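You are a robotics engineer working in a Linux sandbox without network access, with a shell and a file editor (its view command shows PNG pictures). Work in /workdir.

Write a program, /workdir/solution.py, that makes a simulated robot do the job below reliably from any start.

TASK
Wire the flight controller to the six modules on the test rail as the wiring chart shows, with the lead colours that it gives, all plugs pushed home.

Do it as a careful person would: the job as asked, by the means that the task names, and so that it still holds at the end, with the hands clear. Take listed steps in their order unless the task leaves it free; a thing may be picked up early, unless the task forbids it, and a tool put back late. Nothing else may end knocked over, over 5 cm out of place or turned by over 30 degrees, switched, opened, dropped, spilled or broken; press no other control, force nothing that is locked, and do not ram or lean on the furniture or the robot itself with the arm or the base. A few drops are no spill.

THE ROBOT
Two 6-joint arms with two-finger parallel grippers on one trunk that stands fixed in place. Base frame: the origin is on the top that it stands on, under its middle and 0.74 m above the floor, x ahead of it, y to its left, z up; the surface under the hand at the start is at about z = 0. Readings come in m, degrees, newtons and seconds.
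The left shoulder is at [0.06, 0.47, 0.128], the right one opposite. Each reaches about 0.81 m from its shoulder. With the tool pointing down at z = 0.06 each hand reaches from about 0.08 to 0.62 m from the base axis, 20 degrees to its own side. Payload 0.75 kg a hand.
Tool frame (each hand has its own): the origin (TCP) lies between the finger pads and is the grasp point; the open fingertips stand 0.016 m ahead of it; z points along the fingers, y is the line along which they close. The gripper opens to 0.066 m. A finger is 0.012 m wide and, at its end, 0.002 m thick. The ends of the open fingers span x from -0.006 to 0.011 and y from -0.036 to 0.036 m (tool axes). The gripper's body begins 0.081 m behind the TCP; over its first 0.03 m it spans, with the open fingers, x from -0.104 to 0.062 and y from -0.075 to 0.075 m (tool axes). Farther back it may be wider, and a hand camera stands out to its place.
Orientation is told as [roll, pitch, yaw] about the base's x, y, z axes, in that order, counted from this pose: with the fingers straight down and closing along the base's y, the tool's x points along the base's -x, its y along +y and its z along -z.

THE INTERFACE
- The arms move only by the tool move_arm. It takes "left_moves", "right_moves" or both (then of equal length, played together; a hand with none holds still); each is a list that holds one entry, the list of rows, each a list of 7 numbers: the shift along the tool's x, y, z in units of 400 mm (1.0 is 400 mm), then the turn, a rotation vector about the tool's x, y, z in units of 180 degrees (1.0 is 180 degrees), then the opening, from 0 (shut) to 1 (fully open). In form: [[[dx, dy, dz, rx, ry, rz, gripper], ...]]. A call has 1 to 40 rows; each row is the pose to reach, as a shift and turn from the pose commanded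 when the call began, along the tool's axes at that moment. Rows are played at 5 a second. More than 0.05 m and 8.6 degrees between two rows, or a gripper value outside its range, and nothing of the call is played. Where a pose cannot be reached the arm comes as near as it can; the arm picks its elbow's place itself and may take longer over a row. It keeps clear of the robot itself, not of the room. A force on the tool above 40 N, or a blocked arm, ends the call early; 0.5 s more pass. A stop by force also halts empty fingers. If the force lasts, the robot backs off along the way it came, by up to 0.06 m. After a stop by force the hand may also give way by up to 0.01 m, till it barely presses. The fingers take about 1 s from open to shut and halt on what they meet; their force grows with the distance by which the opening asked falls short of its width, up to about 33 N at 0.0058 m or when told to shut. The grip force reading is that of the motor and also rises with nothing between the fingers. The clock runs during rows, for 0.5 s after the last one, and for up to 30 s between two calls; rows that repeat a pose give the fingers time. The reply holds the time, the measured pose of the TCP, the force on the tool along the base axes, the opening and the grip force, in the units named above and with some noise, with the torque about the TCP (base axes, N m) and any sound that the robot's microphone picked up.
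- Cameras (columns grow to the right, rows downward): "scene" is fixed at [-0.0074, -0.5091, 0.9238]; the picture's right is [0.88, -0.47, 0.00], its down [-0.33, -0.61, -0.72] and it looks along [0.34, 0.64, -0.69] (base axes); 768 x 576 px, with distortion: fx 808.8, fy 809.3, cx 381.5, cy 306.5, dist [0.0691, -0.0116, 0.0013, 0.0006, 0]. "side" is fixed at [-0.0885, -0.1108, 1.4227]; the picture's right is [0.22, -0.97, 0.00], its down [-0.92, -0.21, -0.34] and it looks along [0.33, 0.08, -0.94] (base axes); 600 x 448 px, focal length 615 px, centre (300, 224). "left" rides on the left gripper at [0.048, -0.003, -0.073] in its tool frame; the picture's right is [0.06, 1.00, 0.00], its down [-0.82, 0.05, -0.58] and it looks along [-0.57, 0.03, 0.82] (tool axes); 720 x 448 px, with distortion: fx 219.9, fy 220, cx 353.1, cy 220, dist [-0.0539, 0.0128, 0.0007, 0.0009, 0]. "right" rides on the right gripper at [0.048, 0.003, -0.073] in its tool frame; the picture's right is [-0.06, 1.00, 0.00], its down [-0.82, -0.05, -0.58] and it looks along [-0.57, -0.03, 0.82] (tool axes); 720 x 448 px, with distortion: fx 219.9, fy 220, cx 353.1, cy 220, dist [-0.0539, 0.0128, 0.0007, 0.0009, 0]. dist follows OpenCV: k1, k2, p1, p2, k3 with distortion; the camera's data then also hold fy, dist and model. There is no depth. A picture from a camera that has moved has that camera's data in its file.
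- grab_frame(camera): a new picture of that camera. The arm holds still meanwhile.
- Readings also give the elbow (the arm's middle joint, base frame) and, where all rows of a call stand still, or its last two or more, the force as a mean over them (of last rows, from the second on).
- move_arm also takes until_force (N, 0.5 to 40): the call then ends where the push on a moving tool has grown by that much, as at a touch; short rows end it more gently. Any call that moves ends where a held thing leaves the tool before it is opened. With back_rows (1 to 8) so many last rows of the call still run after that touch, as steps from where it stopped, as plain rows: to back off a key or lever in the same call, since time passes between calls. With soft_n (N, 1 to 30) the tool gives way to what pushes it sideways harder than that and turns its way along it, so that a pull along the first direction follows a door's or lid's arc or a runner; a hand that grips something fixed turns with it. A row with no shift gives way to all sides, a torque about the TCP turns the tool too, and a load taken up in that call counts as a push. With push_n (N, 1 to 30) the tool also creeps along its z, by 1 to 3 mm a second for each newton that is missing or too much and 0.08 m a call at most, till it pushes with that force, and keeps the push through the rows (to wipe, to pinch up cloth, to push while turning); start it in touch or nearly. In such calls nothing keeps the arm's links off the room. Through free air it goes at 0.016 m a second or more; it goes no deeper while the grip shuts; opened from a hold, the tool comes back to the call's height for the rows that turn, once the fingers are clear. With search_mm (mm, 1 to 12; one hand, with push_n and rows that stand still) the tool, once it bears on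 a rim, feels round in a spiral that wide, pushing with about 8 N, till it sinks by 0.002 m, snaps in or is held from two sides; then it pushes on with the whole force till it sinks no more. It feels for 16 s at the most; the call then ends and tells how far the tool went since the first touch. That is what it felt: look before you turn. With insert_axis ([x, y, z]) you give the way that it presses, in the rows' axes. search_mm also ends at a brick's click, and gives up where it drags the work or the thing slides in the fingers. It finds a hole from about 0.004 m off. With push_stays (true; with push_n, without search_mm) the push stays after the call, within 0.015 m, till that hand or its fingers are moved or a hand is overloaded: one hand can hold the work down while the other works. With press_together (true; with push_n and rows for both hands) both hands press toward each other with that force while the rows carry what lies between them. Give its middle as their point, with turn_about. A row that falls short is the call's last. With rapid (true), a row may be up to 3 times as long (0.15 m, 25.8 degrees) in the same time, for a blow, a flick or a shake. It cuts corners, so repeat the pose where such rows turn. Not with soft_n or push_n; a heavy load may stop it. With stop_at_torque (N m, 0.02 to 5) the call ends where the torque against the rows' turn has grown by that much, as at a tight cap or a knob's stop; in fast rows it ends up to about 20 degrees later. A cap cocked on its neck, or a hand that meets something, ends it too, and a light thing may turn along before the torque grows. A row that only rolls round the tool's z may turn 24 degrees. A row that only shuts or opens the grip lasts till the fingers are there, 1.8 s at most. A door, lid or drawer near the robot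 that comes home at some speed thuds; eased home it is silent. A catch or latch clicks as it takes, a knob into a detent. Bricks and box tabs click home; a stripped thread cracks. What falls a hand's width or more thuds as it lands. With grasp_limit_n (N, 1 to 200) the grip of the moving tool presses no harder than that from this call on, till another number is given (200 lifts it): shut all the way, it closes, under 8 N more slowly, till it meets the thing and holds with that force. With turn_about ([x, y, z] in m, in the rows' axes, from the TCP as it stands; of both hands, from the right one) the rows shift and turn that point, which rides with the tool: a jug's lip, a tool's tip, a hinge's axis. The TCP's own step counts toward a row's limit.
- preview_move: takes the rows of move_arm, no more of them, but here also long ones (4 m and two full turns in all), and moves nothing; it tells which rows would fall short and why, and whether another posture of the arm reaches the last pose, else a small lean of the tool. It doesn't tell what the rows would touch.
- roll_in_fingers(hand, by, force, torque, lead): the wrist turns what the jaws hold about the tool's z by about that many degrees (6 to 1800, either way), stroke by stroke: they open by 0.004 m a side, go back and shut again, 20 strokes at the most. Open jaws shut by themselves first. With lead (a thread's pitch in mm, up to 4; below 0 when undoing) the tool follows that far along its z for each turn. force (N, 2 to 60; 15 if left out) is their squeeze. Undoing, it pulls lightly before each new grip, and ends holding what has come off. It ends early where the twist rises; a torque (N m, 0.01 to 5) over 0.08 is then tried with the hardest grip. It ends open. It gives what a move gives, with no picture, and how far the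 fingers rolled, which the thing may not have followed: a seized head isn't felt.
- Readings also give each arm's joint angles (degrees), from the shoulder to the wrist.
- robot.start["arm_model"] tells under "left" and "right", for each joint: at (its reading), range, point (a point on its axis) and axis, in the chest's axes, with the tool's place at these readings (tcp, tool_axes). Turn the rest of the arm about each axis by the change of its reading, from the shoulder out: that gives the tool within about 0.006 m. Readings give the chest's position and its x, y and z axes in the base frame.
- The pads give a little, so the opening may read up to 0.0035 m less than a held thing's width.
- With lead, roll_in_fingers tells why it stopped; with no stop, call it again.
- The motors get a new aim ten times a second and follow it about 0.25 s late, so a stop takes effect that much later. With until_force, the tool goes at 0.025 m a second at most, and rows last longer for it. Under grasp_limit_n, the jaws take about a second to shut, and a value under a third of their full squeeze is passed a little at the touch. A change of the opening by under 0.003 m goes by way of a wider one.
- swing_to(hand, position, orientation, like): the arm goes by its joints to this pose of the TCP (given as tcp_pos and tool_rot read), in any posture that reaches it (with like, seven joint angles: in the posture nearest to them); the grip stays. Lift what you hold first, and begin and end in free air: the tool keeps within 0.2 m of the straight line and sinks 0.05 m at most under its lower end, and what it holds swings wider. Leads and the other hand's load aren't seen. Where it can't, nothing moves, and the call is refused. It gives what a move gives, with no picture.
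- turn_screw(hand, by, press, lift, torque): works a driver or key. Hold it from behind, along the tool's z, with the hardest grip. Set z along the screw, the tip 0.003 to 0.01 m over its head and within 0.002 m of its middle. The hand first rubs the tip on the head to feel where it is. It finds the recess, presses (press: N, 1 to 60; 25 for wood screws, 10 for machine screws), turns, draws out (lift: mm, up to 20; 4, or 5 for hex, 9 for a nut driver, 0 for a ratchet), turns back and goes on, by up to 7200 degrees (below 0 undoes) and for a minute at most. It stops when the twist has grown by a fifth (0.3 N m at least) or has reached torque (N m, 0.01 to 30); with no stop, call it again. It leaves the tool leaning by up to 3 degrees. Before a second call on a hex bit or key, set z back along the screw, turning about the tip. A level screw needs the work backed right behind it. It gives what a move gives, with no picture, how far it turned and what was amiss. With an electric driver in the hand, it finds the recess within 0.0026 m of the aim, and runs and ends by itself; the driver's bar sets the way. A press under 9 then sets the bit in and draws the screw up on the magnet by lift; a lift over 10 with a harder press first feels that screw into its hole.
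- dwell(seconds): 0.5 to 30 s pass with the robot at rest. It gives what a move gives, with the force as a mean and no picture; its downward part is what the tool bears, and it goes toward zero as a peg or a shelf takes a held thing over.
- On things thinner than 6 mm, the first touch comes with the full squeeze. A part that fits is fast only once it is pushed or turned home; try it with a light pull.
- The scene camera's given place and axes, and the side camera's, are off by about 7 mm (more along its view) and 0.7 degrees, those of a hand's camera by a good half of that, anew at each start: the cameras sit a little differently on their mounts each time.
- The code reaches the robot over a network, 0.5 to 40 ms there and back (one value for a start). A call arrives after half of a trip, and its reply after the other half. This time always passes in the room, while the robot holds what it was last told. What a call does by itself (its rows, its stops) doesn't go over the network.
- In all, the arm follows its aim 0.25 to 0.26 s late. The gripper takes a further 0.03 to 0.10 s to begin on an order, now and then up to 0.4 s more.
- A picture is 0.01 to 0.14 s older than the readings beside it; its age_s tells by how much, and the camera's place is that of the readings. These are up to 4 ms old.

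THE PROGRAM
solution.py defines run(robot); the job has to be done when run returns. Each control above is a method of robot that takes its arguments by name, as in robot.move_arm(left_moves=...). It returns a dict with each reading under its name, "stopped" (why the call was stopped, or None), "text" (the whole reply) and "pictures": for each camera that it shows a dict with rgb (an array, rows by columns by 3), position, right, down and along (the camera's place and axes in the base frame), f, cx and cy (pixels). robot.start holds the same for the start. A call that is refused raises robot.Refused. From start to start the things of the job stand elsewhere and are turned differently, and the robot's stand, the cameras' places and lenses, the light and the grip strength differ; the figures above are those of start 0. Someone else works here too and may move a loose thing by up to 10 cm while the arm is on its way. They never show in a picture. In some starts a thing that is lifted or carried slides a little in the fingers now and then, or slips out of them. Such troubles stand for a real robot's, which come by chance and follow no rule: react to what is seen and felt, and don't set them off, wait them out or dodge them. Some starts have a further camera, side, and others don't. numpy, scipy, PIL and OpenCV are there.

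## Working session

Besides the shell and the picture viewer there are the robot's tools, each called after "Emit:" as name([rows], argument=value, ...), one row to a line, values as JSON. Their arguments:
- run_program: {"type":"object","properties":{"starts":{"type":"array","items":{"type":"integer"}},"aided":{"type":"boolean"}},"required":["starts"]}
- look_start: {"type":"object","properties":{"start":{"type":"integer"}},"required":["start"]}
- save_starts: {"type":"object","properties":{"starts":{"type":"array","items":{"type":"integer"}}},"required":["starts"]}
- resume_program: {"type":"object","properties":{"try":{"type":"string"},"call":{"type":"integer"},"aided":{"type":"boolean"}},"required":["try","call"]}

Start 0 reads:
time_s: 0.0
left_tcp_pos: [0.3039, 0.3842, 0.299]
left_tool_rot: [0.3, 0.6, 0.0]
left_contact_force: [-0.7, 0.0, -0.2]
left_moment: [0.0, 0.0, -0.03]
left_opening: 0.0659
left_grip_force: 0.0
left_joint angles: [19.4, -17.2, 0.0, 94.4, 0.0, 103.4, 19.4]
left_elbow: [0.0298, 0.4825, 0.4307]
right_tcp_pos: [0.3953, -0.4695, 0.2035]
right_tool_rot: [-0.1, 0.9, 0.0]
right_contact_force: [0.7, 0.0, 0.6]
right_moment: [-0.02, -0.04, 0.0]
right_opening: 0.0662
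right_grip_force: 0.1
right_joint angles: [0.1, -3.8, 0.0, 99.2, -0.1, 85.5, 0.1]
right_elbow: [0.1018, -0.4718, 0.4308]
chest position: [0.0001, -0.0, 0.128]
chest axes: [[1.0, 0.0, 0.0], [0.0, 1.0, 0.0], [0.0, 0.0, 1.0]]
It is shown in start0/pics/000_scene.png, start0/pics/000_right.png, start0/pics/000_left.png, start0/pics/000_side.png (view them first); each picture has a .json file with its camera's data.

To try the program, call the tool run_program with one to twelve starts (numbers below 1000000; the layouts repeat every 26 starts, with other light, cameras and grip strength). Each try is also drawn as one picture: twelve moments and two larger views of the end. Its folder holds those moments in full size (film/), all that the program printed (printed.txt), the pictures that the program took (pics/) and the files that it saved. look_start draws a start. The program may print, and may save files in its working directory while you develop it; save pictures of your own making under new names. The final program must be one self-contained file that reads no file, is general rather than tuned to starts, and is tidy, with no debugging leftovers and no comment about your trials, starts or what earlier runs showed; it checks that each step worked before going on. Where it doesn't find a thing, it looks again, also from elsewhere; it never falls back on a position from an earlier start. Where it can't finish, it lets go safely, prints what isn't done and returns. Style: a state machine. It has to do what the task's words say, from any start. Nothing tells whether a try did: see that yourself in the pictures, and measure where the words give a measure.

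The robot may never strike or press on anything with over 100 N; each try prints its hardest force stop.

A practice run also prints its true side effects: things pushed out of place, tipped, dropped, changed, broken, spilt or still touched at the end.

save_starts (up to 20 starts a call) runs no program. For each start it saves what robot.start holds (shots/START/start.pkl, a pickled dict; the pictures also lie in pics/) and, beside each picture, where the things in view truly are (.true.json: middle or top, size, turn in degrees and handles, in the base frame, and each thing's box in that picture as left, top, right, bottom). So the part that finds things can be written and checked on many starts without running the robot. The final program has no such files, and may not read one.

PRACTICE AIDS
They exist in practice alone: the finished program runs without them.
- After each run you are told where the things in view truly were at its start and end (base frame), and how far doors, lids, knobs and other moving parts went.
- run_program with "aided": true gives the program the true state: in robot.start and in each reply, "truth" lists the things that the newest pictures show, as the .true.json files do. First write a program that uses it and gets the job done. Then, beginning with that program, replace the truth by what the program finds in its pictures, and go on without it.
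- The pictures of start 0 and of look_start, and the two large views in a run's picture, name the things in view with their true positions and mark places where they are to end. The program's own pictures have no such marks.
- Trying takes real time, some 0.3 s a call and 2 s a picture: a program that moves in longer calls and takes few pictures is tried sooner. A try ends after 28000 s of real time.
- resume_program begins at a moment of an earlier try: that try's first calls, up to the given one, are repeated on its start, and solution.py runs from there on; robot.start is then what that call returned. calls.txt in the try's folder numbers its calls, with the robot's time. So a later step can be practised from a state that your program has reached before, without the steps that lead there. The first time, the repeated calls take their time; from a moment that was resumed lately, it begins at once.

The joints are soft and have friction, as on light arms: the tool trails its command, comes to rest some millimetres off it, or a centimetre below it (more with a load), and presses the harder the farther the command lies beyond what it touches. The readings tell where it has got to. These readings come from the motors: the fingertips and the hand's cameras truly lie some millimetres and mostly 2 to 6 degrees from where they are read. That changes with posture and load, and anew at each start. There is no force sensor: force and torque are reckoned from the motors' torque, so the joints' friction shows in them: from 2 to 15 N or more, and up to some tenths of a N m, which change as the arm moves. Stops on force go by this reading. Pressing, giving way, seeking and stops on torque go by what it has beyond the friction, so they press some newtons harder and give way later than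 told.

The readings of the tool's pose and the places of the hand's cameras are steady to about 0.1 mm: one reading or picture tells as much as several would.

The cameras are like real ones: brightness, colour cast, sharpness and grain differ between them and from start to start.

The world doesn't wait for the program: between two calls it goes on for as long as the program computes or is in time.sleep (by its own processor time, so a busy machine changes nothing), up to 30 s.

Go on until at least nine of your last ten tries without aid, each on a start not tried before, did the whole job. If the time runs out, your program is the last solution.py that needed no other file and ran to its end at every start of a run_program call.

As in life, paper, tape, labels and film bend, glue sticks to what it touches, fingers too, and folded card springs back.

```bash
cd /workdir && ls -laR . | head -50 && cat start0/pics/*.json; nproc; free -g; python3 -c "import cv2, scipy, numpy; print(cv2.__version__, scipy.__version__, numpy.__version__)"; pip list 2>/dev/null
```

```text
.:
total 16
drwxr-xr-x  4 agent agent 4096 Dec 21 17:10 .
drwxr-xr-x 22 root  root  4096 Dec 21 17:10 ..
drwxr-xr-x  2 agent agent 4096 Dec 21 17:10 pics
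drwxr-xr-x  3 agent agent 4096 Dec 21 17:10 start0

./pics:
total 8
drwxr-xr-x 2 agent agent 4096 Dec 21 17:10 .
drwxr-xr-x 4 agent agent 4096 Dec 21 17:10 ..

./start0:
total 12
drwxr-xr-x 3 agent agent 4096 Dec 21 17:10 .
drwxr-xr-x 4 agent agent 4096 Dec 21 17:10 ..
drwxr-xr-x 2 agent agent 4096 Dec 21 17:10 pics

./start0/pics:
total 1792
drwxr-xr-x 2 agent agent   4096 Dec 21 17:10 .
drwxr-xr-x 3 agent agent   4096 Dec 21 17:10 ..
-rw-r--r-- 1 agent agent    275 Jan  1  1970 000_left.json
-rw-r--r-- 1 agent agent 424477 Jan  1  1970 000_left.png
-rw-r--r-- 1 agent agent    277 Jan  1  1970 000_right.json
-rw-r--r-- 1 agent agent 360281 Jan  1  1970 000_right.png
-rw-r--r-- 1 agent agent    278 Jan  1  1970 000_scene.json
-rw-r--r-- 1 agent agent 623073 Jan  1  1970 000_scene.png
-rw-r--r-- 1 agent agent    200 Jan  1  1970 000_side.json
-rw-r--r-- 1 agent agent 396816 Jan  1  1970 000_side.png
{"position": [0.2573, 0.3809, 0.3725], "right": [-0.0601, 0.9982, 0.0048], "down": [0.8223, 0.0467, 0.5672], "along": [0.5659, 0.038, -0.8236], "f": 219.9, "cx": 353.1, "cy": 220.0, "fy": 220.0, "dist": [-0.0539, 0.0128, 0.0007, 0.0009, 0], "model": "radial", "age_s": 0.115}{"position": [0.3487, -0.4663, 0.2772], "right": [0.06, 0.9982, -0.0023], "down": [0.8248, -0.0482, 0.5633], "along": [0.5621, -0.0357, -0.8262], "f": 219.9, "cx": 353.1, "cy": 220.0, "fy": 220.0, "dist": [-0.0539, 0.0128, 0.0007, 0.0009, 0], "model": "radial", "age_s": 0.112}{"position": [-0.0074, -0.5091, 0.9238], "right": [0.8833, -0.4689, 0.0], "down": [-0.3257, -0.6136, -0.7193], "along": [0.3373, 0.6354, -0.6947], "f": 808.8, "cx": 381.5, "cy": 306.5, "fy": 809.3, "dist": [0.0691, -0.0116, 0.0013, 0.0006, 0], "model": "radial", "age_s": 0.139}{"position": [-0.0885, -0.1108, 1.4227], "right": [0.2229,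 -0.9748, 0.0], "down": [-0.9178, -0.2099, -0.3371], "along": [0.3286, 0.0751, -0.9415], "f": 615.4, "cx": 300.0, "cy": 224.0, "age_s": 0.132}2
               total        used        free      shared  buff/cache   available
Mem:               3           0           3           0           0           3
Swap:              0           0           0
4.12.0 1.16.1 2.3.5
```

View /workdir/start0/pics/000_scene.png

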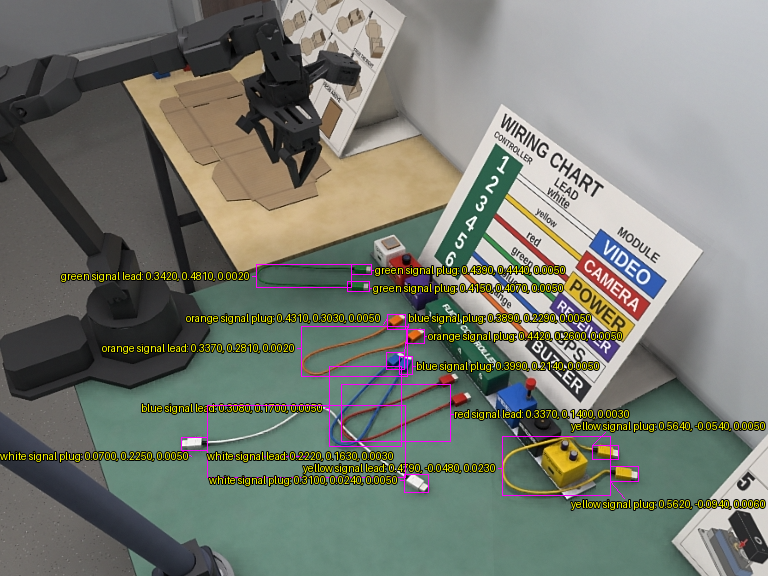

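View /workdir/start0/pics/000_right.png

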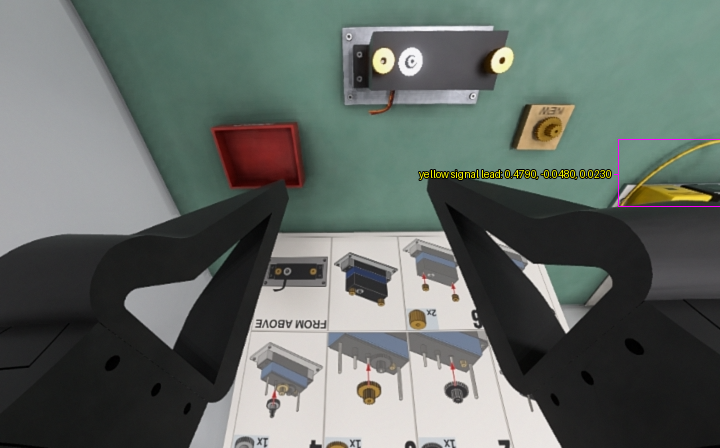

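View /workdir/start0/pics/000_left.png

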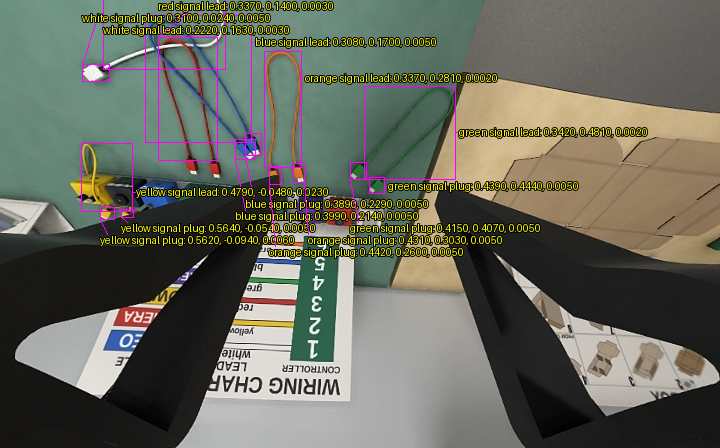

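View /workdir/start0/pics/000_side.png

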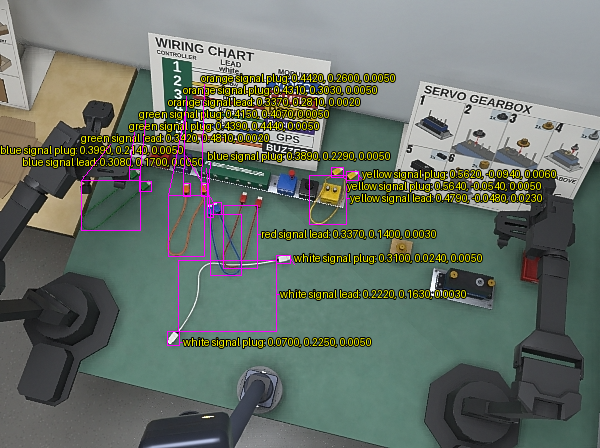

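Emit:
save_starts(starts=[0,1,2,3,4,5,6,7,8,9,10,11,12])

```text
shots/0: start.pkl, pics/000_scene.true.json, pics/000_right.true.json, pics/000_left.true.json, pics/000_side.true.json
shots/1: start.pkl, pics/000_scene.true.json, pics/000_right.true.json, pics/000_left.true.json, pics/000_side.true.json
shots/2: start.pkl, pics/000_scene.true.json, pics/000_right.true.json, pics/000_left.true.json, pics/000_side.true.json
shots/3: start.pkl, pics/000_scene.true.json, pics/000_right.true.json, pics/000_left.true.json, pics/000_side.true.json
shots/4: start.pkl, pics/000_scene.true.json, pics/000_right.true.json, pics/000_left.true.json, pics/000_side.true.json
shots/5: start.pkl, pics/000_scene.true.json, pics/000_right.true.json, pics/000_left.true.json, pics/000_side.true.json
shots/6: start.pkl, pics/000_scene.true.json, pics/000_right.true.json, pics/000_left.true.json, pics/000_side.true.json
shots/7: start.pkl, pics/000_scene.true.json, pics/000_right.true.json, pics/000_left.true.json, pics/000_side.true.json
shots/8: start.pkl, pics/000_scene.true.json, pics/000_right.true.json, pics/000_left.true.json, pics/000_side.true.json
shots/9: start.pkl, pics/000_scene.true.json, pics/000_right.true.json, pics/000_left.true.json, pics/000_side.true.json
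shots/10: start.pkl, pics/000_scene.true.json, pics/000_right.true.json, pics/000_left.true.json, pics/000_side.true.json
shots/11: start.pkl, pics/000_scene.true.json, pics/000_right.true.json, pics/000_left.true.json, pics/000_side.true.json
shots/12: start.pkl, pics/000_scene.true.json, pics/000_right.true.json, pics/000_left.true.json, pics/000_side.true.json
```

```bash
cd /workdir && ls -R shots | head -40; cat shots/0/pics/*scene*.true.json
```

```text
shots:
0
1
10
11
12
2
3
4
5
6
7
8
9

shots/0:
pics
start.pkl

shots/0/pics:
000_left.json
000_left.png
000_left.true.json
000_right.json
000_right.png
000_right.true.json
000_scene.json
000_scene.png
000_scene.true.json
000_side.json
000_side.png
000_side.true.json

shots/1:
pics
start.pkl

shots/1/pics:
000_left.json
000_left.png
{"time_s": 0.0, "things": [{"name": "blue signal lead", "centre": [0.308, 0.17, 0.005], "corners": [[0.242, 0.143, 0.008], [0.261, 0.118, 0.009], [0.386, 0.204, 0.005], [0.374, 0.224, 0.005]], "top_z": 0.009, "box": [329, 366, 401, 446]}, {"name": "blue signal plug", "centre": [0.389, 0.229, 0.005], "size": [0.014, 0.01, 0.034], "yaw": -71.0, "tilt": 90, "foot_top_z": [0.0, 0.01], "box": [386, 352, 404, 369]}, {"name": "blue signal plug", "centre": [0.399, 0.214, 0.005], "size": [0.014, 0.01, 0.034], "yaw": -52.0, "tilt": 90, "foot_top_z": [0.0, 0.01], "box": [399, 356, 412, 374]}, {"name": "yellow signal lead", "centre": [0.479, -0.048, 0.023], "corners": [[0.416, -0.045, 0.013], [0.55, -0.083, 0.005], [0.552, -0.044, 0.006], [0.42, -0.019, 0.03]], "top_z": 0.054, "box": [502, 436, 610, 495]}, {"name": "yellow signal plug", "centre": [0.564, -0.054, 0.005], "size": [0.014, 0.01, 0.034], "yaw": -130.0, "tilt": 89, "foot_top_z": [0.0, 0.011], "box": [592, 445, 618, 459]}, {"name": "yellow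 signal plug", "centre": [0.562, -0.094, 0.006], "size": [0.014, 0.01, 0.034], "yaw": -132.0, "tilt": 94, "foot_top_z": [0.0, 0.012], "box": [610, 466, 638, 481]}, {"name": "green signal lead", "centre": [0.342, 0.481, 0.002], "corners": [[0.276, 0.504, 0.002], [0.401, 0.416, 0.005], [0.425, 0.453, 0.005], [0.295, 0.532, 0.002]], "top_z": 0.005, "box": [256, 264, 351, 287]}, {"name": "green signal plug", "centre": [0.439, 0.444, 0.005], "size": [0.014, 0.01, 0.034], "yaw": -123.0, "tilt": 90, "foot_top_z": [0.0, 0.01], "box": [351, 264, 371, 274]}, {"name": "green signal plug", "centre": [0.415, 0.407, 0.005], "size": [0.014, 0.01, 0.034], "yaw": -123.0, "tilt": 90, "foot_top_z": [0.0, 0.01], "box": [347, 281, 369, 291]}, {"name": "white signal lead", "centre": [0.222, 0.163, 0.003], "corners": [[0.085, 0.218, 0.005], [0.303, 0.038, 0.005], [0.303, 0.038, 0.005], [0.085, 0.218, 0.005]], "top_z": 0.006, "box": [207, 405, 405, 477]}, {"name": "white signal plug", "centre": [0.31, 0.024, 0.005], "size": [0.014, 0.01, 0.034], "yaw": -155.0, "tilt": 90, "foot_top_z": [0.0, 0.01], "box": [404, 474, 428, 492]}, {"name": "white signal plug", "centre": [0.07, 0.225, 0.005], "size": [0.014, 0.01, 0.034], "yaw": 67.0, "tilt": 90, "foot_top_z": [0.0, 0.01], "box": [181, 437, 207, 450]}, {"name": "orange signal lead", "centre": [0.337, 0.281, 0.002], "corners": [[0.268, 0.268, 0.002], [0.426, 0.256, 0.005], [0.416, 0.299, 0.005], [0.268, 0.299, 0.002]], "top_z": 0.005, "box": [301, 326, 407, 376]}, {"name": "orange signal plug", "centre": [0.431, 0.303, 0.005], "size": [0.014, 0.01, 0.034], "yaw": -76.0, "tilt": 90, "foot_top_z": [0.0, 0.01], "box": [387, 314, 405, 329]}, {"name": "orange signal plug", "centre": [0.442, 0.26, 0.005], "size": [0.014, 0.01, 0.034], "yaw": -76.0, "tilt":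 90, "foot_top_z": [0.0, 0.01], "box": [406, 329, 424, 343]}, {"name": "red signal lead", "centre": [0.337, 0.14, 0.003], "corners": [[0.268, 0.128, 0.002], [0.42, 0.117, 0.005], [0.423, 0.157, 0.005], [0.267, 0.159, 0.006]], "top_z": 0.006, "box": [341, 384, 450, 441]}]}
```

```bash
cd /workdir && mkdir -p tmp && python3 -c "
import cv2, numpy as np, pickle
d=pickle.load(open('shots/0/start.pkl','rb'))
for k,v in d.items():
    if k=='pictures':
        for c,p in v.items(): print(c,{a:(b if a!='rgb' else b.shape) for a,b in p.items()})
    else: print(k,':',v)
im=cv2.imread('shots/0/pics/000_scene.png')
cv2.imwrite('tmp/a.png',cv2.resize(im[80:540,240:730],None,fx=2.6,fy=2.6,interpolation=cv2.INTER_CUBIC))
ims=[cv2.imread(f'shots/{i}/pics/000_scene.png') for i in range(1,13)]
for j in range(3):
    m=np.vstack([np.hstack(ims[4*j:4*j+2]),np.hstack(ims[4*j+2:4*j+4])])
    cv2.imwrite(f'tmp/m{j}.png',m)
"
```

```text
stopped : None
text : time_s: 0.0
left_tcp_pos: [0.3039, 0.3842, 0.299]
left_tool_rot: [0.3, 0.6, 0.0]
left_contact_force: [-0.7, 0.0, -0.2]
left_moment: [0.0, 0.0, -0.03]
left_opening: 0.0659
left_grip_force: 0.0
left_joint angles: [19.4, -17.2, 0.0, 94.4, 0.0, 103.4, 19.4]
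left_elbow: [0.0298, 0.4825, 0.4307]
right_tcp_pos: [0.3953, -0.4695, 0.2035]
right_tool_rot: [-0.1, 0.9, 0.0]
right_contact_force: [0.7, 0.0, 0.6]
right_moment: [-0.02, -0.04, 0.0]
right_opening: 0.0662
right_grip_force: 0.1
right_joint angles: [0.1, -3.8, 0.0, 99.2, -0.1, 85.5, 0.1]
right_elbow: [0.1018, -0.4718, 0.4308]
chest position: [0.0001, -0.0, 0.128]
chest axes: [[1.0, 0.0, 0.0], [0.0, 1.0, 0.0], [0.0, 0.0, 1.0]]
time_s : 0.0
left_tcp_pos : [0.3039, 0.3842, 0.299]
left_tool_rot : [0.3, 0.6, 0.0]
left_contact_force : [-0.7, 0.0, -0.2]
left_moment : [0.0, 0.0, -0.03]
left_opening : 0.0659
left_grip_force : 0.0
left_joint angles : [19.4, -17.2, 0.0, 94.4, 0.0, 103.4, 19.4]
left_elbow : [0.0298, 0.4825, 0.4307]
right_tcp_pos : [0.3953, -0.4695, 0.2035]
right_tool_rot : [-0.1, 0.9, 0.0]
right_contact_force : [0.7, 0.0, 0.6]
right_moment : [-0.02, -0.04, 0.0]
right_opening : 0.0662
right_grip_force : 0.1
right_joint angles : [0.1, -3.8, 0.0, 99.2, -0.1, 85.5, 0.1]
right_elbow : [0.1018, -0.4718, 0.4308]
chest position : [0.0001, -0.0, 0.128]
chest axes : [[1.0, 0.0, 0.0], [0.0, 1.0, 0.0], [0.0, 0.0, 1.0]]
scene {'position': array([-0.0074, -0.5091,  0.9238]), 'right': array([ 0.8833, -0.4689,  0.    ]), 'down': array([-0.3257, -0.6136, -0.7193]), 'along': array([ 0.3373,  0.6354, -0.6947]), 'f': 808.8, 'cx': 381.5, 'cy': 306.5, 'fy': 809.3, 'dist': array([ 0.0691, -0.0116,  0.0013,  0.0006,  0.    ]), 'model': 'radial', 'age_s': 0.139, 'rgb': (576, 768, 3)}
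right {'position': array([ 0.3487, -0.4663,  0.2772]), 'right': array([ 0.06  ,  0.9982, -0.0023]), 'down': array([ 0.8248, -0.0482,  0.5633]), 'along': array([ 0.5621, -0.0357, -0.8262]), 'f': 219.9, 'cx': 353.1, 'cy': 220.0, 'fy': 220.0, 'dist': array([-0.0539,  0.0128,  0.0007,  0.0009,  0.    ]), 'model': 'radial', 'age_s': 0.112, 'rgb': (448, 720, 3)}
left {'position': array([0.2573, 0.3809, 0.3725]), 'right': array([-0.0601,  0.9982,  0.0048]), 'down': array([0.8223, 0.0467, 0.5672]), 'along': array([ 0.5659,  0.038 , -0.8236]), 'f': 219.9, 'cx': 353.1, 'cy': 220.0, 'fy': 220.0, 'dist': array([-0.0539,  0.0128,  0.0007,  0.0009,  0.    ]), 'model': 'radial', 'age_s': 0.115, 'rgb': (448, 720, 3)}
side {'position': array([-0.0885, -0.1108,  1.4227]), 'right': array([ 0.2229, -0.9748,  0.    ]), 'down': array([-0.9178, -0.2099, -0.3371]), 'along': array([ 0.3286,  0.0751, -0.9415]), 'f': 615.4, 'cx': 300.0, 'cy': 224.0, 'age_s': 0.132, 'rgb': (448, 600, 3)}
arm_model : {'left': {'at': [19.4, -17.19, 0.0, 94.43, -0.04, 103.43, 19.39], 'range': [[-175.0, 175.0], [-104.0, 70.0], [0.0, 0.0], [2.0, 178.0], [-175.0, 175.0], [-105.0, 126.0], [-175.0, 175.0]], 'point': [[0.06, 0.47, -0.048], [0.06, 0.47, 0.0], [0.06, 0.47, 0.0], [0.03, 0.4806, 0.3042], [0.214, 0.4158, 0.3484], [0.306, 0.3834, 0.3705], [0.3049, 0.3838, 0.2658]], 'axis': [[0.0, 0.0, -1.0], [0.3322, 0.9432, 0.0], [0.0, 0.0, 0.0], [0.3322, 0.9432, 0.0], [-0.9199, 0.324, -0.2209], [0.332, 0.9433, 0.0007], [0.0108, -0.0045, 0.9999]], 'slides': [False, False, False, False, False, False, False], 'tcp': [0.3039, 0.3843, 0.1708], 'tool_axes': [[-1.0, -0.0007, 0.01], [-0.0007, 1.0, 0.0045], [-0.01, 0.0045, -0.9999]]}, 'right': {'at': [0.13, -3.77, 0.0, 99.18, -0.08, 85.49, 0.1], 'range': [[-175.0, 175.0], [-104.0, 70.0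], [0.0, 0.0], [2.0, 178.0], [-175.0, 175.0], [-105.0, 126.0], [-175.0, 175.0]], 'point': [[0.06, -0.47, -0.048], [0.06, -0.47, 0.0], [0.06, -0.47, 0.0], [0.0997, -0.4699, 0.3033], [0.2988, -0.4695, 0.2845], [0.3983, -0.4692, 0.275], [0.3967, -0.4694, 0.1703]], 'axis': [[0.0, 0.0, 1.0], [-0.0023, 1.0, 0.0], [0.0, 0.0, 0.0], [-0.0023, 1.0, 0.0], [0.9955, 0.0023, -0.0942], [-0.0024, 1.0, -0.0014], [-0.0157, -0.0014, -0.9999]], 'slides': [False, False, False, False, False, False, False], 'tcp': [0.3953, -0.4695, 0.0753], 'tool_axes': [[-0.9999, 0.0001, 0.0149], [0.0001, 1.0, -0.0014], [-0.0149, -0.0014, -0.9999]]}}
```

View /workdir/tmp/a.png

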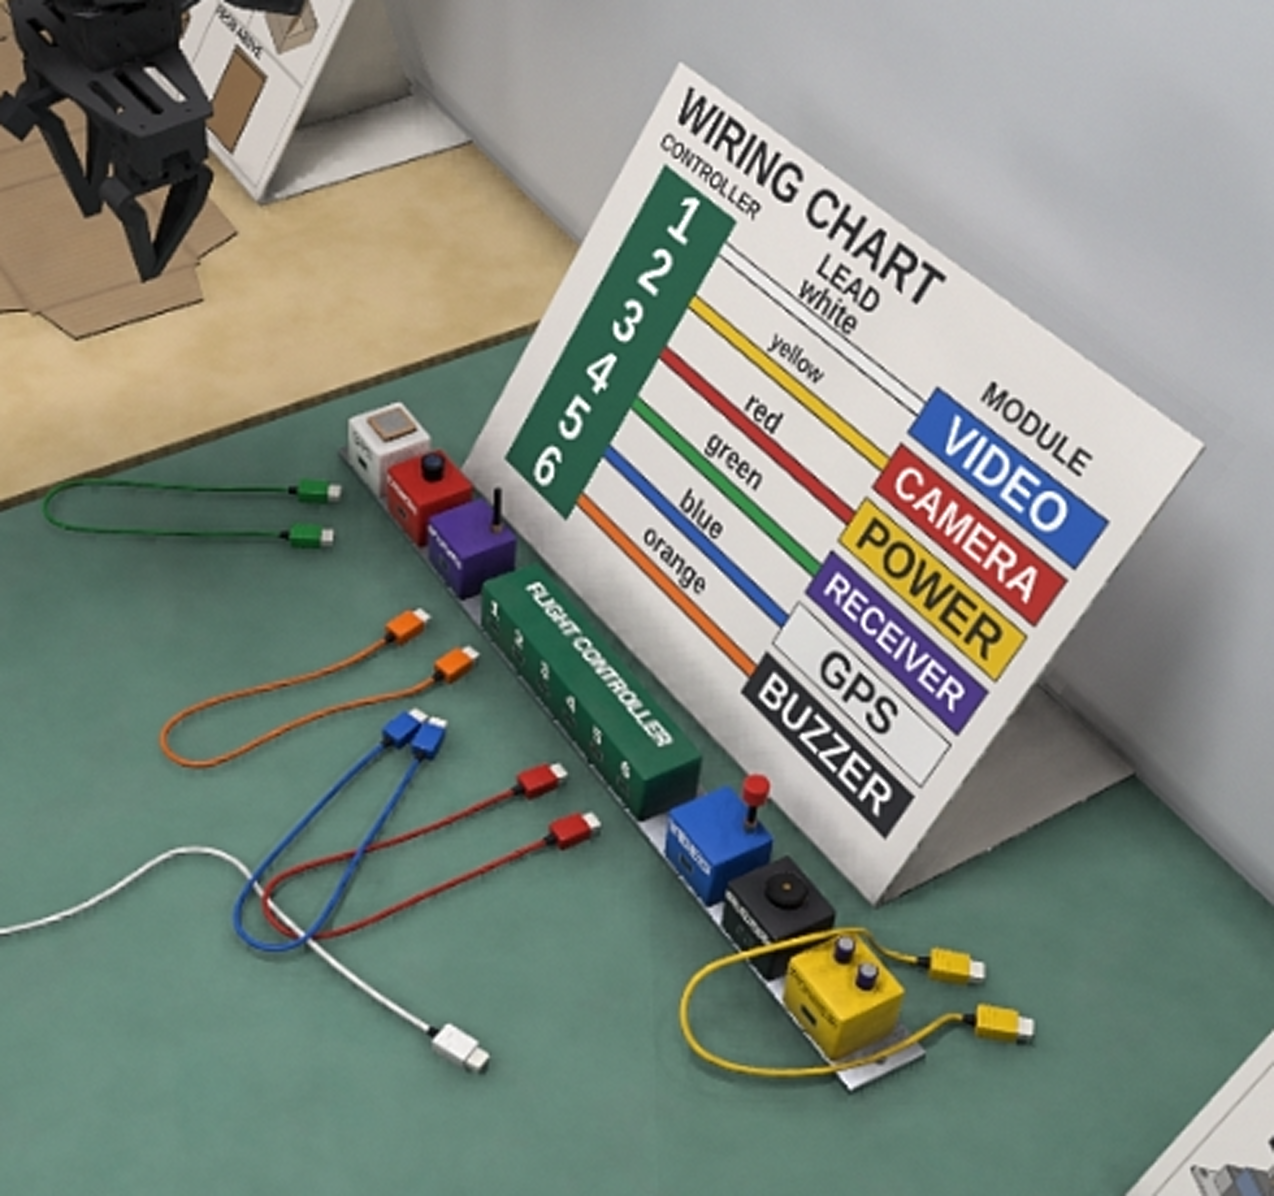

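View /workdir/tmp/m0.png

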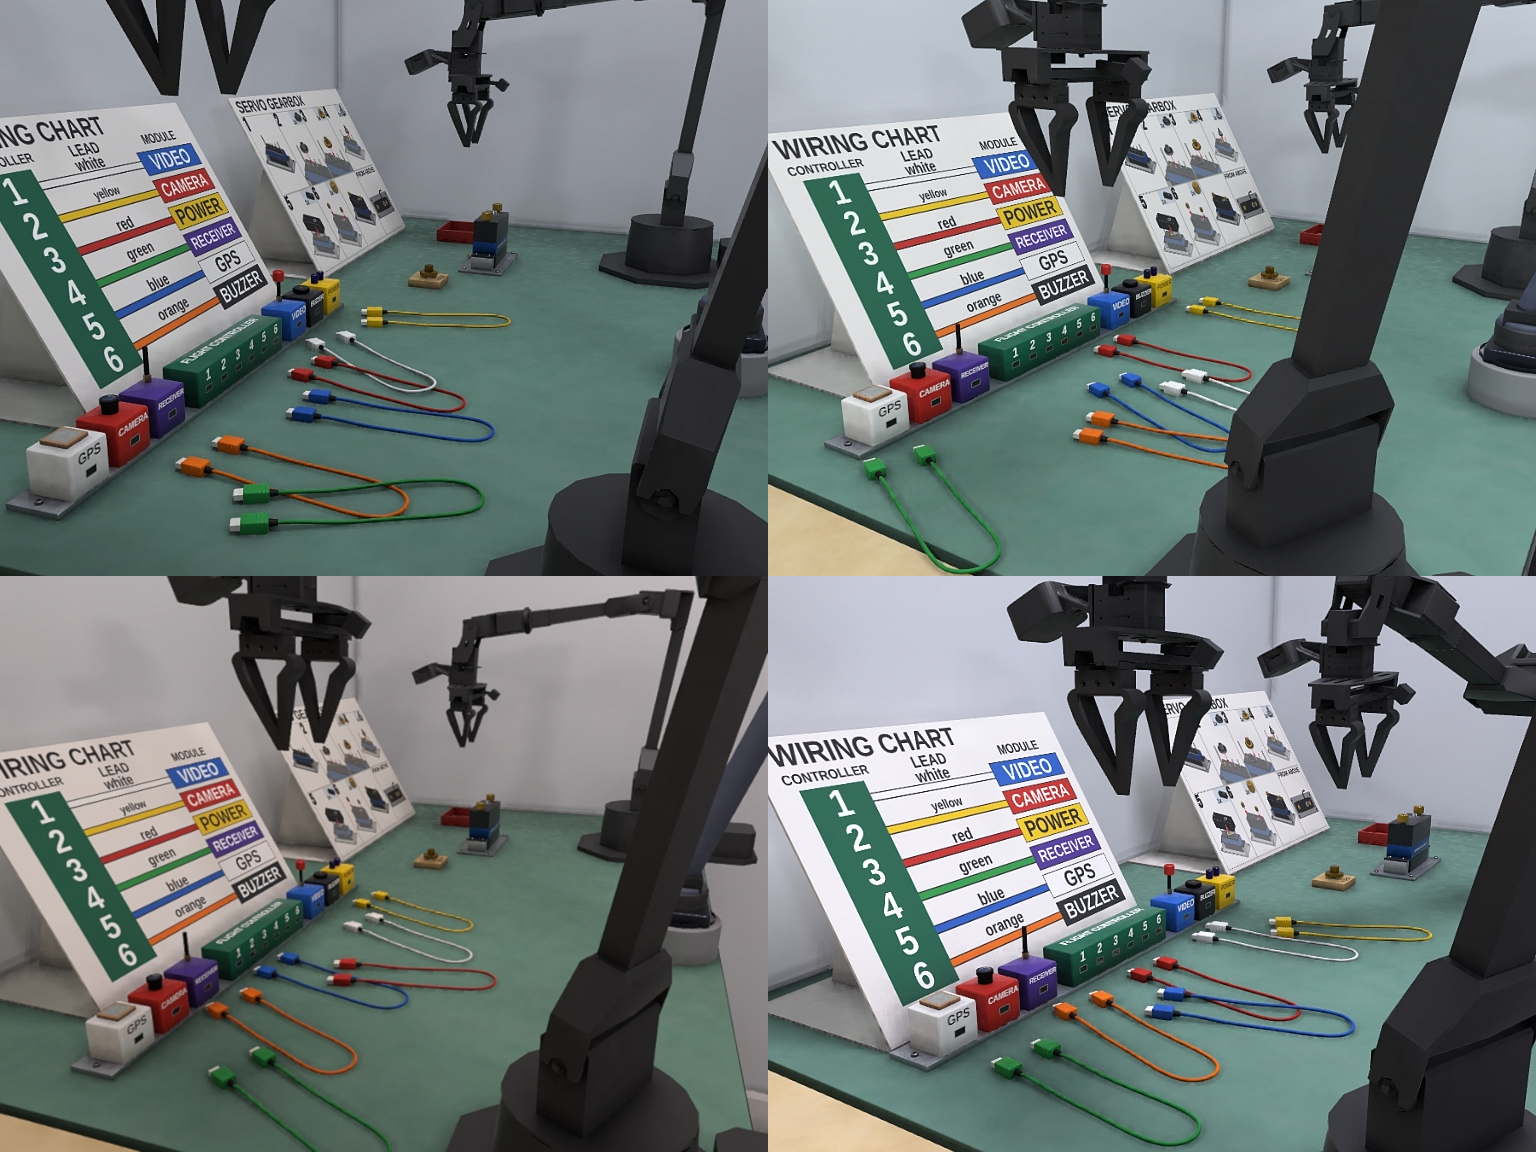

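Emit:
save_starts(starts=[13,14,15,16,17,18,19,20,21,22,23,24,25,26,27,52])

```text
shots/13: start.pkl, pics/000_scene.true.json, pics/000_right.true.json, pics/000_left.true.json, pics/000_side.true.json
shots/14: start.pkl, pics/000_scene.true.json, pics/000_right.true.json, pics/000_left.true.json, pics/000_side.true.json
shots/15: start.pkl, pics/000_scene.true.json, pics/000_right.true.json, pics/000_left.true.json, pics/000_side.true.json
shots/16: start.pkl, pics/000_scene.true.json, pics/000_right.true.json, pics/000_left.true.json, pics/000_side.true.json
shots/17: start.pkl, pics/000_scene.true.json, pics/000_right.true.json, pics/000_left.true.json, pics/000_side.true.json
shots/18: start.pkl, pics/000_scene.true.json, pics/000_right.true.json, pics/000_left.true.json, pics/000_side.true.json
shots/19: start.pkl, pics/000_scene.true.json, pics/000_right.true.json, pics/000_left.true.json, pics/000_side.true.json
shots/20: start.pkl, pics/000_scene.true.json, pics/000_right.true.json, pics/000_left.true.json, pics/000_side.true.json
shots/21: start.pkl, pics/000_scene.true.json, pics/000_right.true.json, pics/000_left.true.json, pics/000_side.true.json
shots/22: start.pkl, pics/000_scene.true.json, pics/000_right.true.json, pics/000_left.true.json, pics/000_side.true.json
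shots/23: start.pkl, pics/000_scene.true.json, pics/000_right.true.json, pics/000_left.true.json, pics/000_side.true.json
shots/24: start.pkl, pics/000_scene.true.json, pics/000_right.true.json, pics/000_left.true.json, pics/000_side.true.json
shots/25: start.pkl, pics/000_scene.true.json, pics/000_right.true.json, pics/000_left.true.json, pics/000_side.true.json
shots/26: start.pkl, pics/000_scene.true.json, pics/000_right.true.json, pics/000_left.true.json, pics/000_side.true.json
shots/27: start.pkl, pics/000_scene.true.json, pics/000_right.true.json, pics/000_left.true.json, pics/000_side.true.json
shots/52: start.pkl, pics/000_scene.true.json, pics/000_right.true.json, pics/000_left.true.json, pics/000_side.true.json
```

View /workdir/tmp/m1.png

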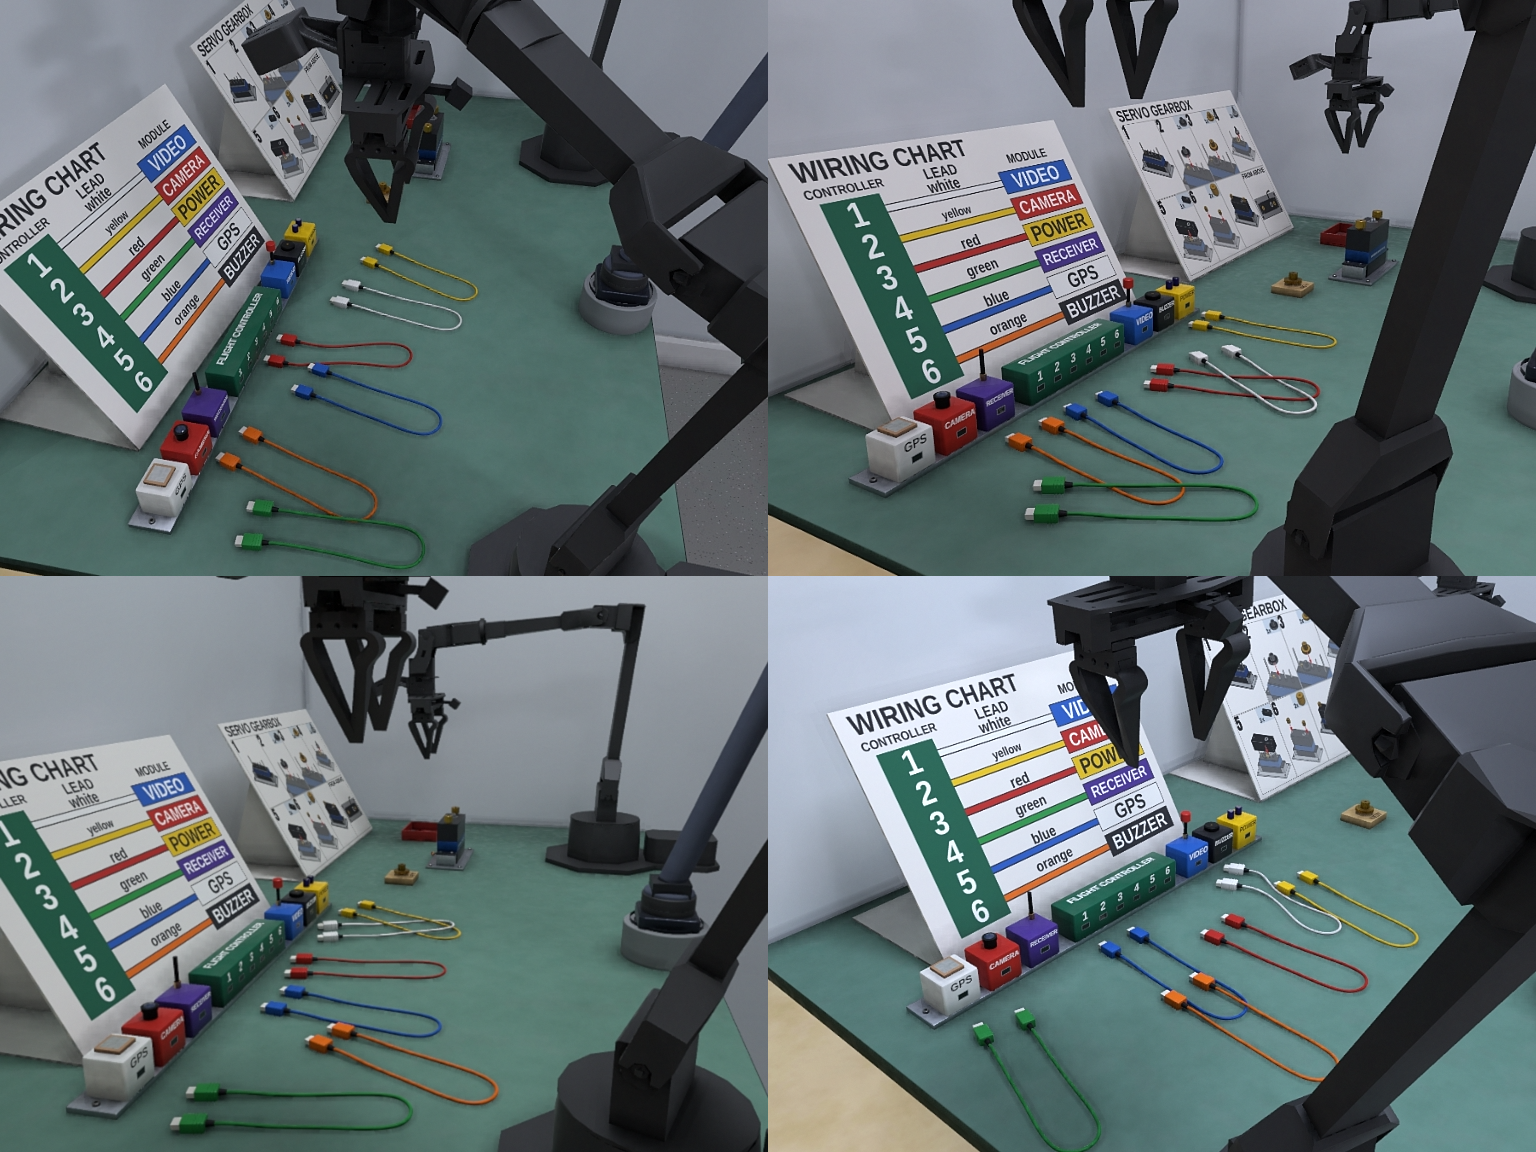

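View /workdir/tmp/m2.png

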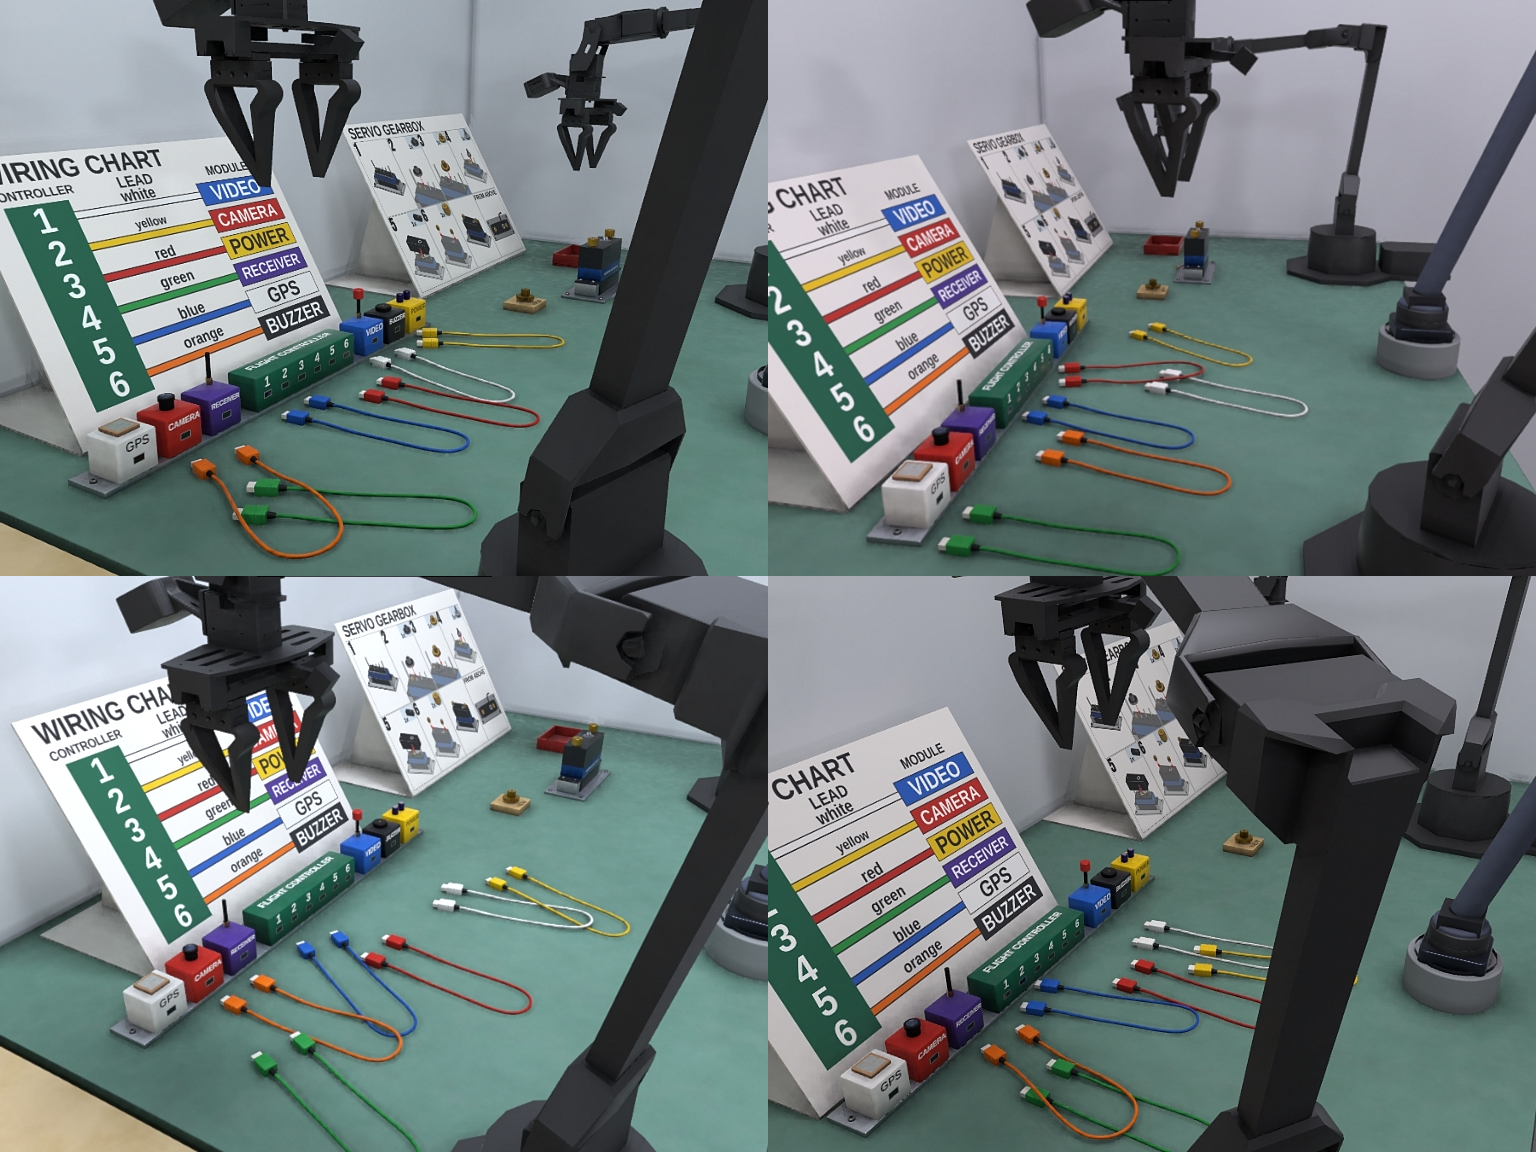

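```bash
cd /workdir && python3 -c "
import cv2, numpy as np, pickle, json, glob
ids=list(range(13,28))+[52]
ims=[cv2.resize(cv2.imread(f'shots/{i}/pics/000_scene.png'),(512,384),interpolation=cv2.INTER_AREA) for i in ids]
for im,i in zip(ims,ids): cv2.putText(im,str(i),(5,25),0,1,(0,255,255),2)
cv2.imwrite('tmp/m0.png',np.vstack([np.hstack(ims[4*j:4*j+4]) for j in range(4)]))
for i in list(range(28))+[52]:
    d=pickle.load(open(f'shots/{i}/start.pkl','rb'))
    p=d['pictures']
    print(i,d['left_tcp_pos'],d['left_tool_rot'],d['right_tcp_pos'],'scene',p['scene']['position'],round(p['scene']['f']),'side' in p and p['side']['position'], p['left']['f'],p['left']['rgb'].shape, d['chest position'])
names=set()
for f in glob.glob('shots/*/pics/*.true.json'):
    for t in json.load(open(f))['things']: names.add(t['name'])
print(names)
"
```

```text
0 [0.3039, 0.3842, 0.299] [0.3, 0.6, 0.0] [0.3953, -0.4695, 0.2035] scene [-0.0074 -0.5091  0.9238] 809 [-0.0885 -0.1108  1.4227] 219.9 (448, 720, 3) [0.0001, -0.0, 0.128]
1 [0.3501, 0.4573, 0.3226] [0.0, 0.7, 0.0] [0.3956, -0.4698, 0.2033] scene [0.0738 0.9023 0.3348] 809 [0.0762 0.0631 1.1066] 219.9 (448, 720, 3) [-0.0, 0.0001, 0.1282]
2 [0.3196, 0.3412, 0.2569] [0.4, 0.6, -0.1] [0.3957, -0.4691, 0.2034] scene [-0.093   0.8845  0.3577] 809 [ 0.0522 -0.2763  1.0774] 219.9 (448, 720, 3) [0.0, -0.0, 0.1281]
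3 [0.3322, 0.3505, 0.3045] [0.4, 0.7, -0.1] [0.3955, -0.4696, 0.2035] scene [0.0483 0.8888 0.3743] 684 [ 0.0674 -0.0831  1.1012] 219.9 (448, 720, 3) [0.0002, -0.0001, 0.128]
4 [0.3201, 0.3679, 0.2531] [0.4, 0.6, -0.1] [0.2894, 0.0034, 0.2142] scene [-0.0297  0.8924  0.3369] 809 [0.5145 0.1438 1.3033] 219.9 (448, 720, 3) [0.0001, -0.0001, 0.1281]
5 [0.2699, 0.3202, 0.3563] [0.4, 0.5, 0.1] [0.3956, -0.4697, 0.2033] scene [0.1704 0.8278 0.6455] 696 [-0.1148 -0.3093  1.3803] 219.9 (448, 720, 3) [-0.0, -0.0002, 0.1279]
6 [0.3033, 0.3716, 0.3504] [0.3, 0.7, 0.0] [0.3955, -0.4693, 0.2034] scene [-0.0469  0.8588  0.381 ] 809 [ 0.1921 -0.0324  1.1394] 219.9 (448, 720, 3) [0.0001, 0.0, 0.1282]
7 [0.2822, 0.3925, 0.3243] [0.2, 0.7, -0.1] [0.3953, -0.4692, 0.2034] scene [0.1269 0.9306 0.3636] 724 [ 0.2845 -0.0847  1.1419] 219.9 (448, 720, 3) [-0.0001, 0.0001, 0.1281]
8 [0.2518, 0.3901, 0.3359] [0.2, 0.5, 0.0] [0.3957, -0.4701, 0.2039] scene [-0.1122  0.7892  0.5211] 809 [0.0891 0.046  1.1165] 219.9 (448, 720, 3) [0.0001, -0.0, 0.1279]
9 [0.3381, 0.3832, 0.2827] [0.3, 0.7, 0.0] [0.3953, -0.4706, 0.2034] scene [-0.0506  0.8598  0.3414] 809 [-0.0397 -0.0846  1.0734] 219.9 (448, 720, 3) [0.0001, -0.0, 0.128]
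10 [0.2837, 0.368, 0.3002] [0.4, 0.6, -0.1] [0.3956, -0.4702, 0.2034] scene [0.1995 0.9439 0.3768] 712 [-0.0282 -0.1159  1.0829] 219.9 (448, 720, 3) [0.0001, -0.0001, 0.128]
11 [0.3507, 0.4144, 0.2847] [0.2, 0.7, 0.0] [0.3957, -0.4692, 0.2033] scene [-0.0089  0.8391  0.4999] 764 [0.0735 0.0598 1.1148] 219.9 (448, 720, 3) [0.0, -0.0001, 0.1281]
12 [0.2825, 0.3092, 0.3598] [0.5, 0.6, 0.0] [0.3953, -0.4708, 0.203] scene [-0.0531  0.8274  0.5366] 805 [ 0.0074 -0.085   1.1123] 219.9 (448, 720, 3) [-0.0002, -0.0, 0.128]
13 [0.3433, 0.4389, 0.3156] [0.2, 0.7, 0.0] [0.3955, -0.4689, 0.2032] scene [-0.0513 -0.4997  0.9239] 809 [-0.0222  0.1012  1.0755] 219.9 (448, 720, 3) [0.0001, 0.0, 0.128]
14 [0.3852, 0.4451, 0.2629] [0.2, 0.8, 0.0] [0.3957, -0.4696, 0.2035] scene [-0.0148  0.8878  0.3273] 774 [-0.0573  0.0148  1.0739] 219.9 (448, 720, 3) [-0.0002, -0.0, 0.1281]
15 [0.2857, 0.3049, 0.3523] [0.4, 0.7, -0.1] [0.3952, -0.4694, 0.2032] scene [0.2231 0.9292 0.3817] 691 [ 0.0229 -0.1794  1.0812] 219.9 (448, 720, 3) [0.0001, 0.0001, 0.128]
16 [0.2745, 0.3974, 0.2762] [0.3, 0.5, 0.0] [0.3957, -0.4706, 0.2035] scene [0.0851 0.9174 0.4047] 809 [ 0.054  -0.2315  1.087 ] 219.9 (448, 720, 3) [-0.0, -0.0, 0.128]
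17 [0.3737, 0.4386, 0.3108] [0.1, 0.6, 0.0] [0.3954, -0.47, 0.2034] scene [0.0581 0.8623 0.4753] 809 [0.0844 0.2229 1.081 ] 219.9 (448, 720, 3) [0.0001, -0.0002, 0.1279]
18 [0.2574, 0.3618, 0.3119] [0.2, 0.5, 0.0] [0.3956, -0.4698, 0.2033] scene [0.0667 0.8512 0.5207] 809 [-0.0385 -0.097   1.0764] 219.9 (448, 720, 3) [0.0001, 0.0001, 0.1281]
19 [0.3686, 0.4327, 0.3199] [0.1, 0.6, 0.0] [0.3956, -0.4707, 0.2036] scene [0.1715 0.8276 0.6388] 809 [-0.7027  1.656   1.2363] 219.9 (448, 720, 3) [-0.0001, 0.0001, 0.128]
20 [0.3205, 0.3699, 0.2809] [0.2, 0.6, 0.0] [0.3951, -0.4712, 0.2032] scene [0.1209 0.8928 0.434 ] 809 [-0.142  -0.2116  1.4001] 219.9 (448, 720, 3) [-0.0002, 0.0001, 0.1279]
21 [0.2868, 0.3847, 0.342] [0.3, 0.7, 0.0] [0.3957, -0.4694, 0.2037] scene [-0.1081  0.8483  0.4191] 809 [0.3456 0.1171 1.1409] 219.9 (448, 720, 3) [0.0001, 0.0001, 0.1281]
22 [0.3714, 0.3984, 0.2685] [0.1, 0.8, -0.1] [0.3955, -0.4704, 0.2033] scene [-0.0374  0.871   0.3454] 809 [-0.0392 -0.0708  1.0835] 219.9 (448, 720, 3) [-0.0, 0.0, 0.1281]
23 [0.3526, 0.4873, 0.288] [0.1, 0.7, 0.0] [0.3955, -0.4698, 0.2037] scene [-0.1186 -0.5814  0.7899] 679 [-0.0311  0.1273  1.0615] 219.9 (448, 720, 3) [-0.0, -0.0001, 0.1281]
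24 [0.3401, 0.4362, 0.27] [0.0, 0.7, 0.0] [0.3952, -0.4688, 0.2033] scene [-0.0104  0.8313  0.5034] 754 [ 0.0939 -0.0626  1.1172] 219.9 (448, 720, 3) [0.0001, 0.0002, 0.128]
25 [0.3914, 0.4104, 0.2694] [0.3, 0.8, 0.0] [0.3957, -0.4706, 0.2035] scene [-0.0735  0.8931  0.3893] 763 [-0.0236 -0.0089  1.1087] 219.9 (448, 720, 3) [-0.0001, -0.0001, 0.1282]
26 [0.317, 0.3637, 0.3349] [0.4, 0.6, 0.0] [0.3951, -0.4694, 0.2035] scene [-0.0532  0.8453  0.4524] 809 [-0.0236 -0.0283  1.0795] 219.9 (448, 720, 3) [-0.0002, -0.0, 0.1281]
27 [0.2773, 0.3139, 0.3564] [0.5, 0.5, -0.1] [0.3954, -0.4697, 0.2035] scene [0.0546 0.7129 0.7557] 795 [ 0.4004 -0.0904  1.1319] 219.9 (448, 720, 3) [-0.0002, 0.0002, 0.128]
52 [0.3684, 0.4244, 0.2649] [0.2, 0.7, 0.0] [0.3954, -0.4695, 0.2034] scene [0.047  0.9062 0.3531] 808 [0.0801 0.099  1.1081] 219.9 (448, 720, 3) [-0.0001, -0.0001, 0.128]
{'white signal lead', 'blue signal plug', 'orange signal lead', 'red signal lead', 'yellow signal lead', 'green signal plug', 'white signal plug', 'blue signal lead', 'green signal lead', 'yellow signal plug', 'orange signal plug'}
```

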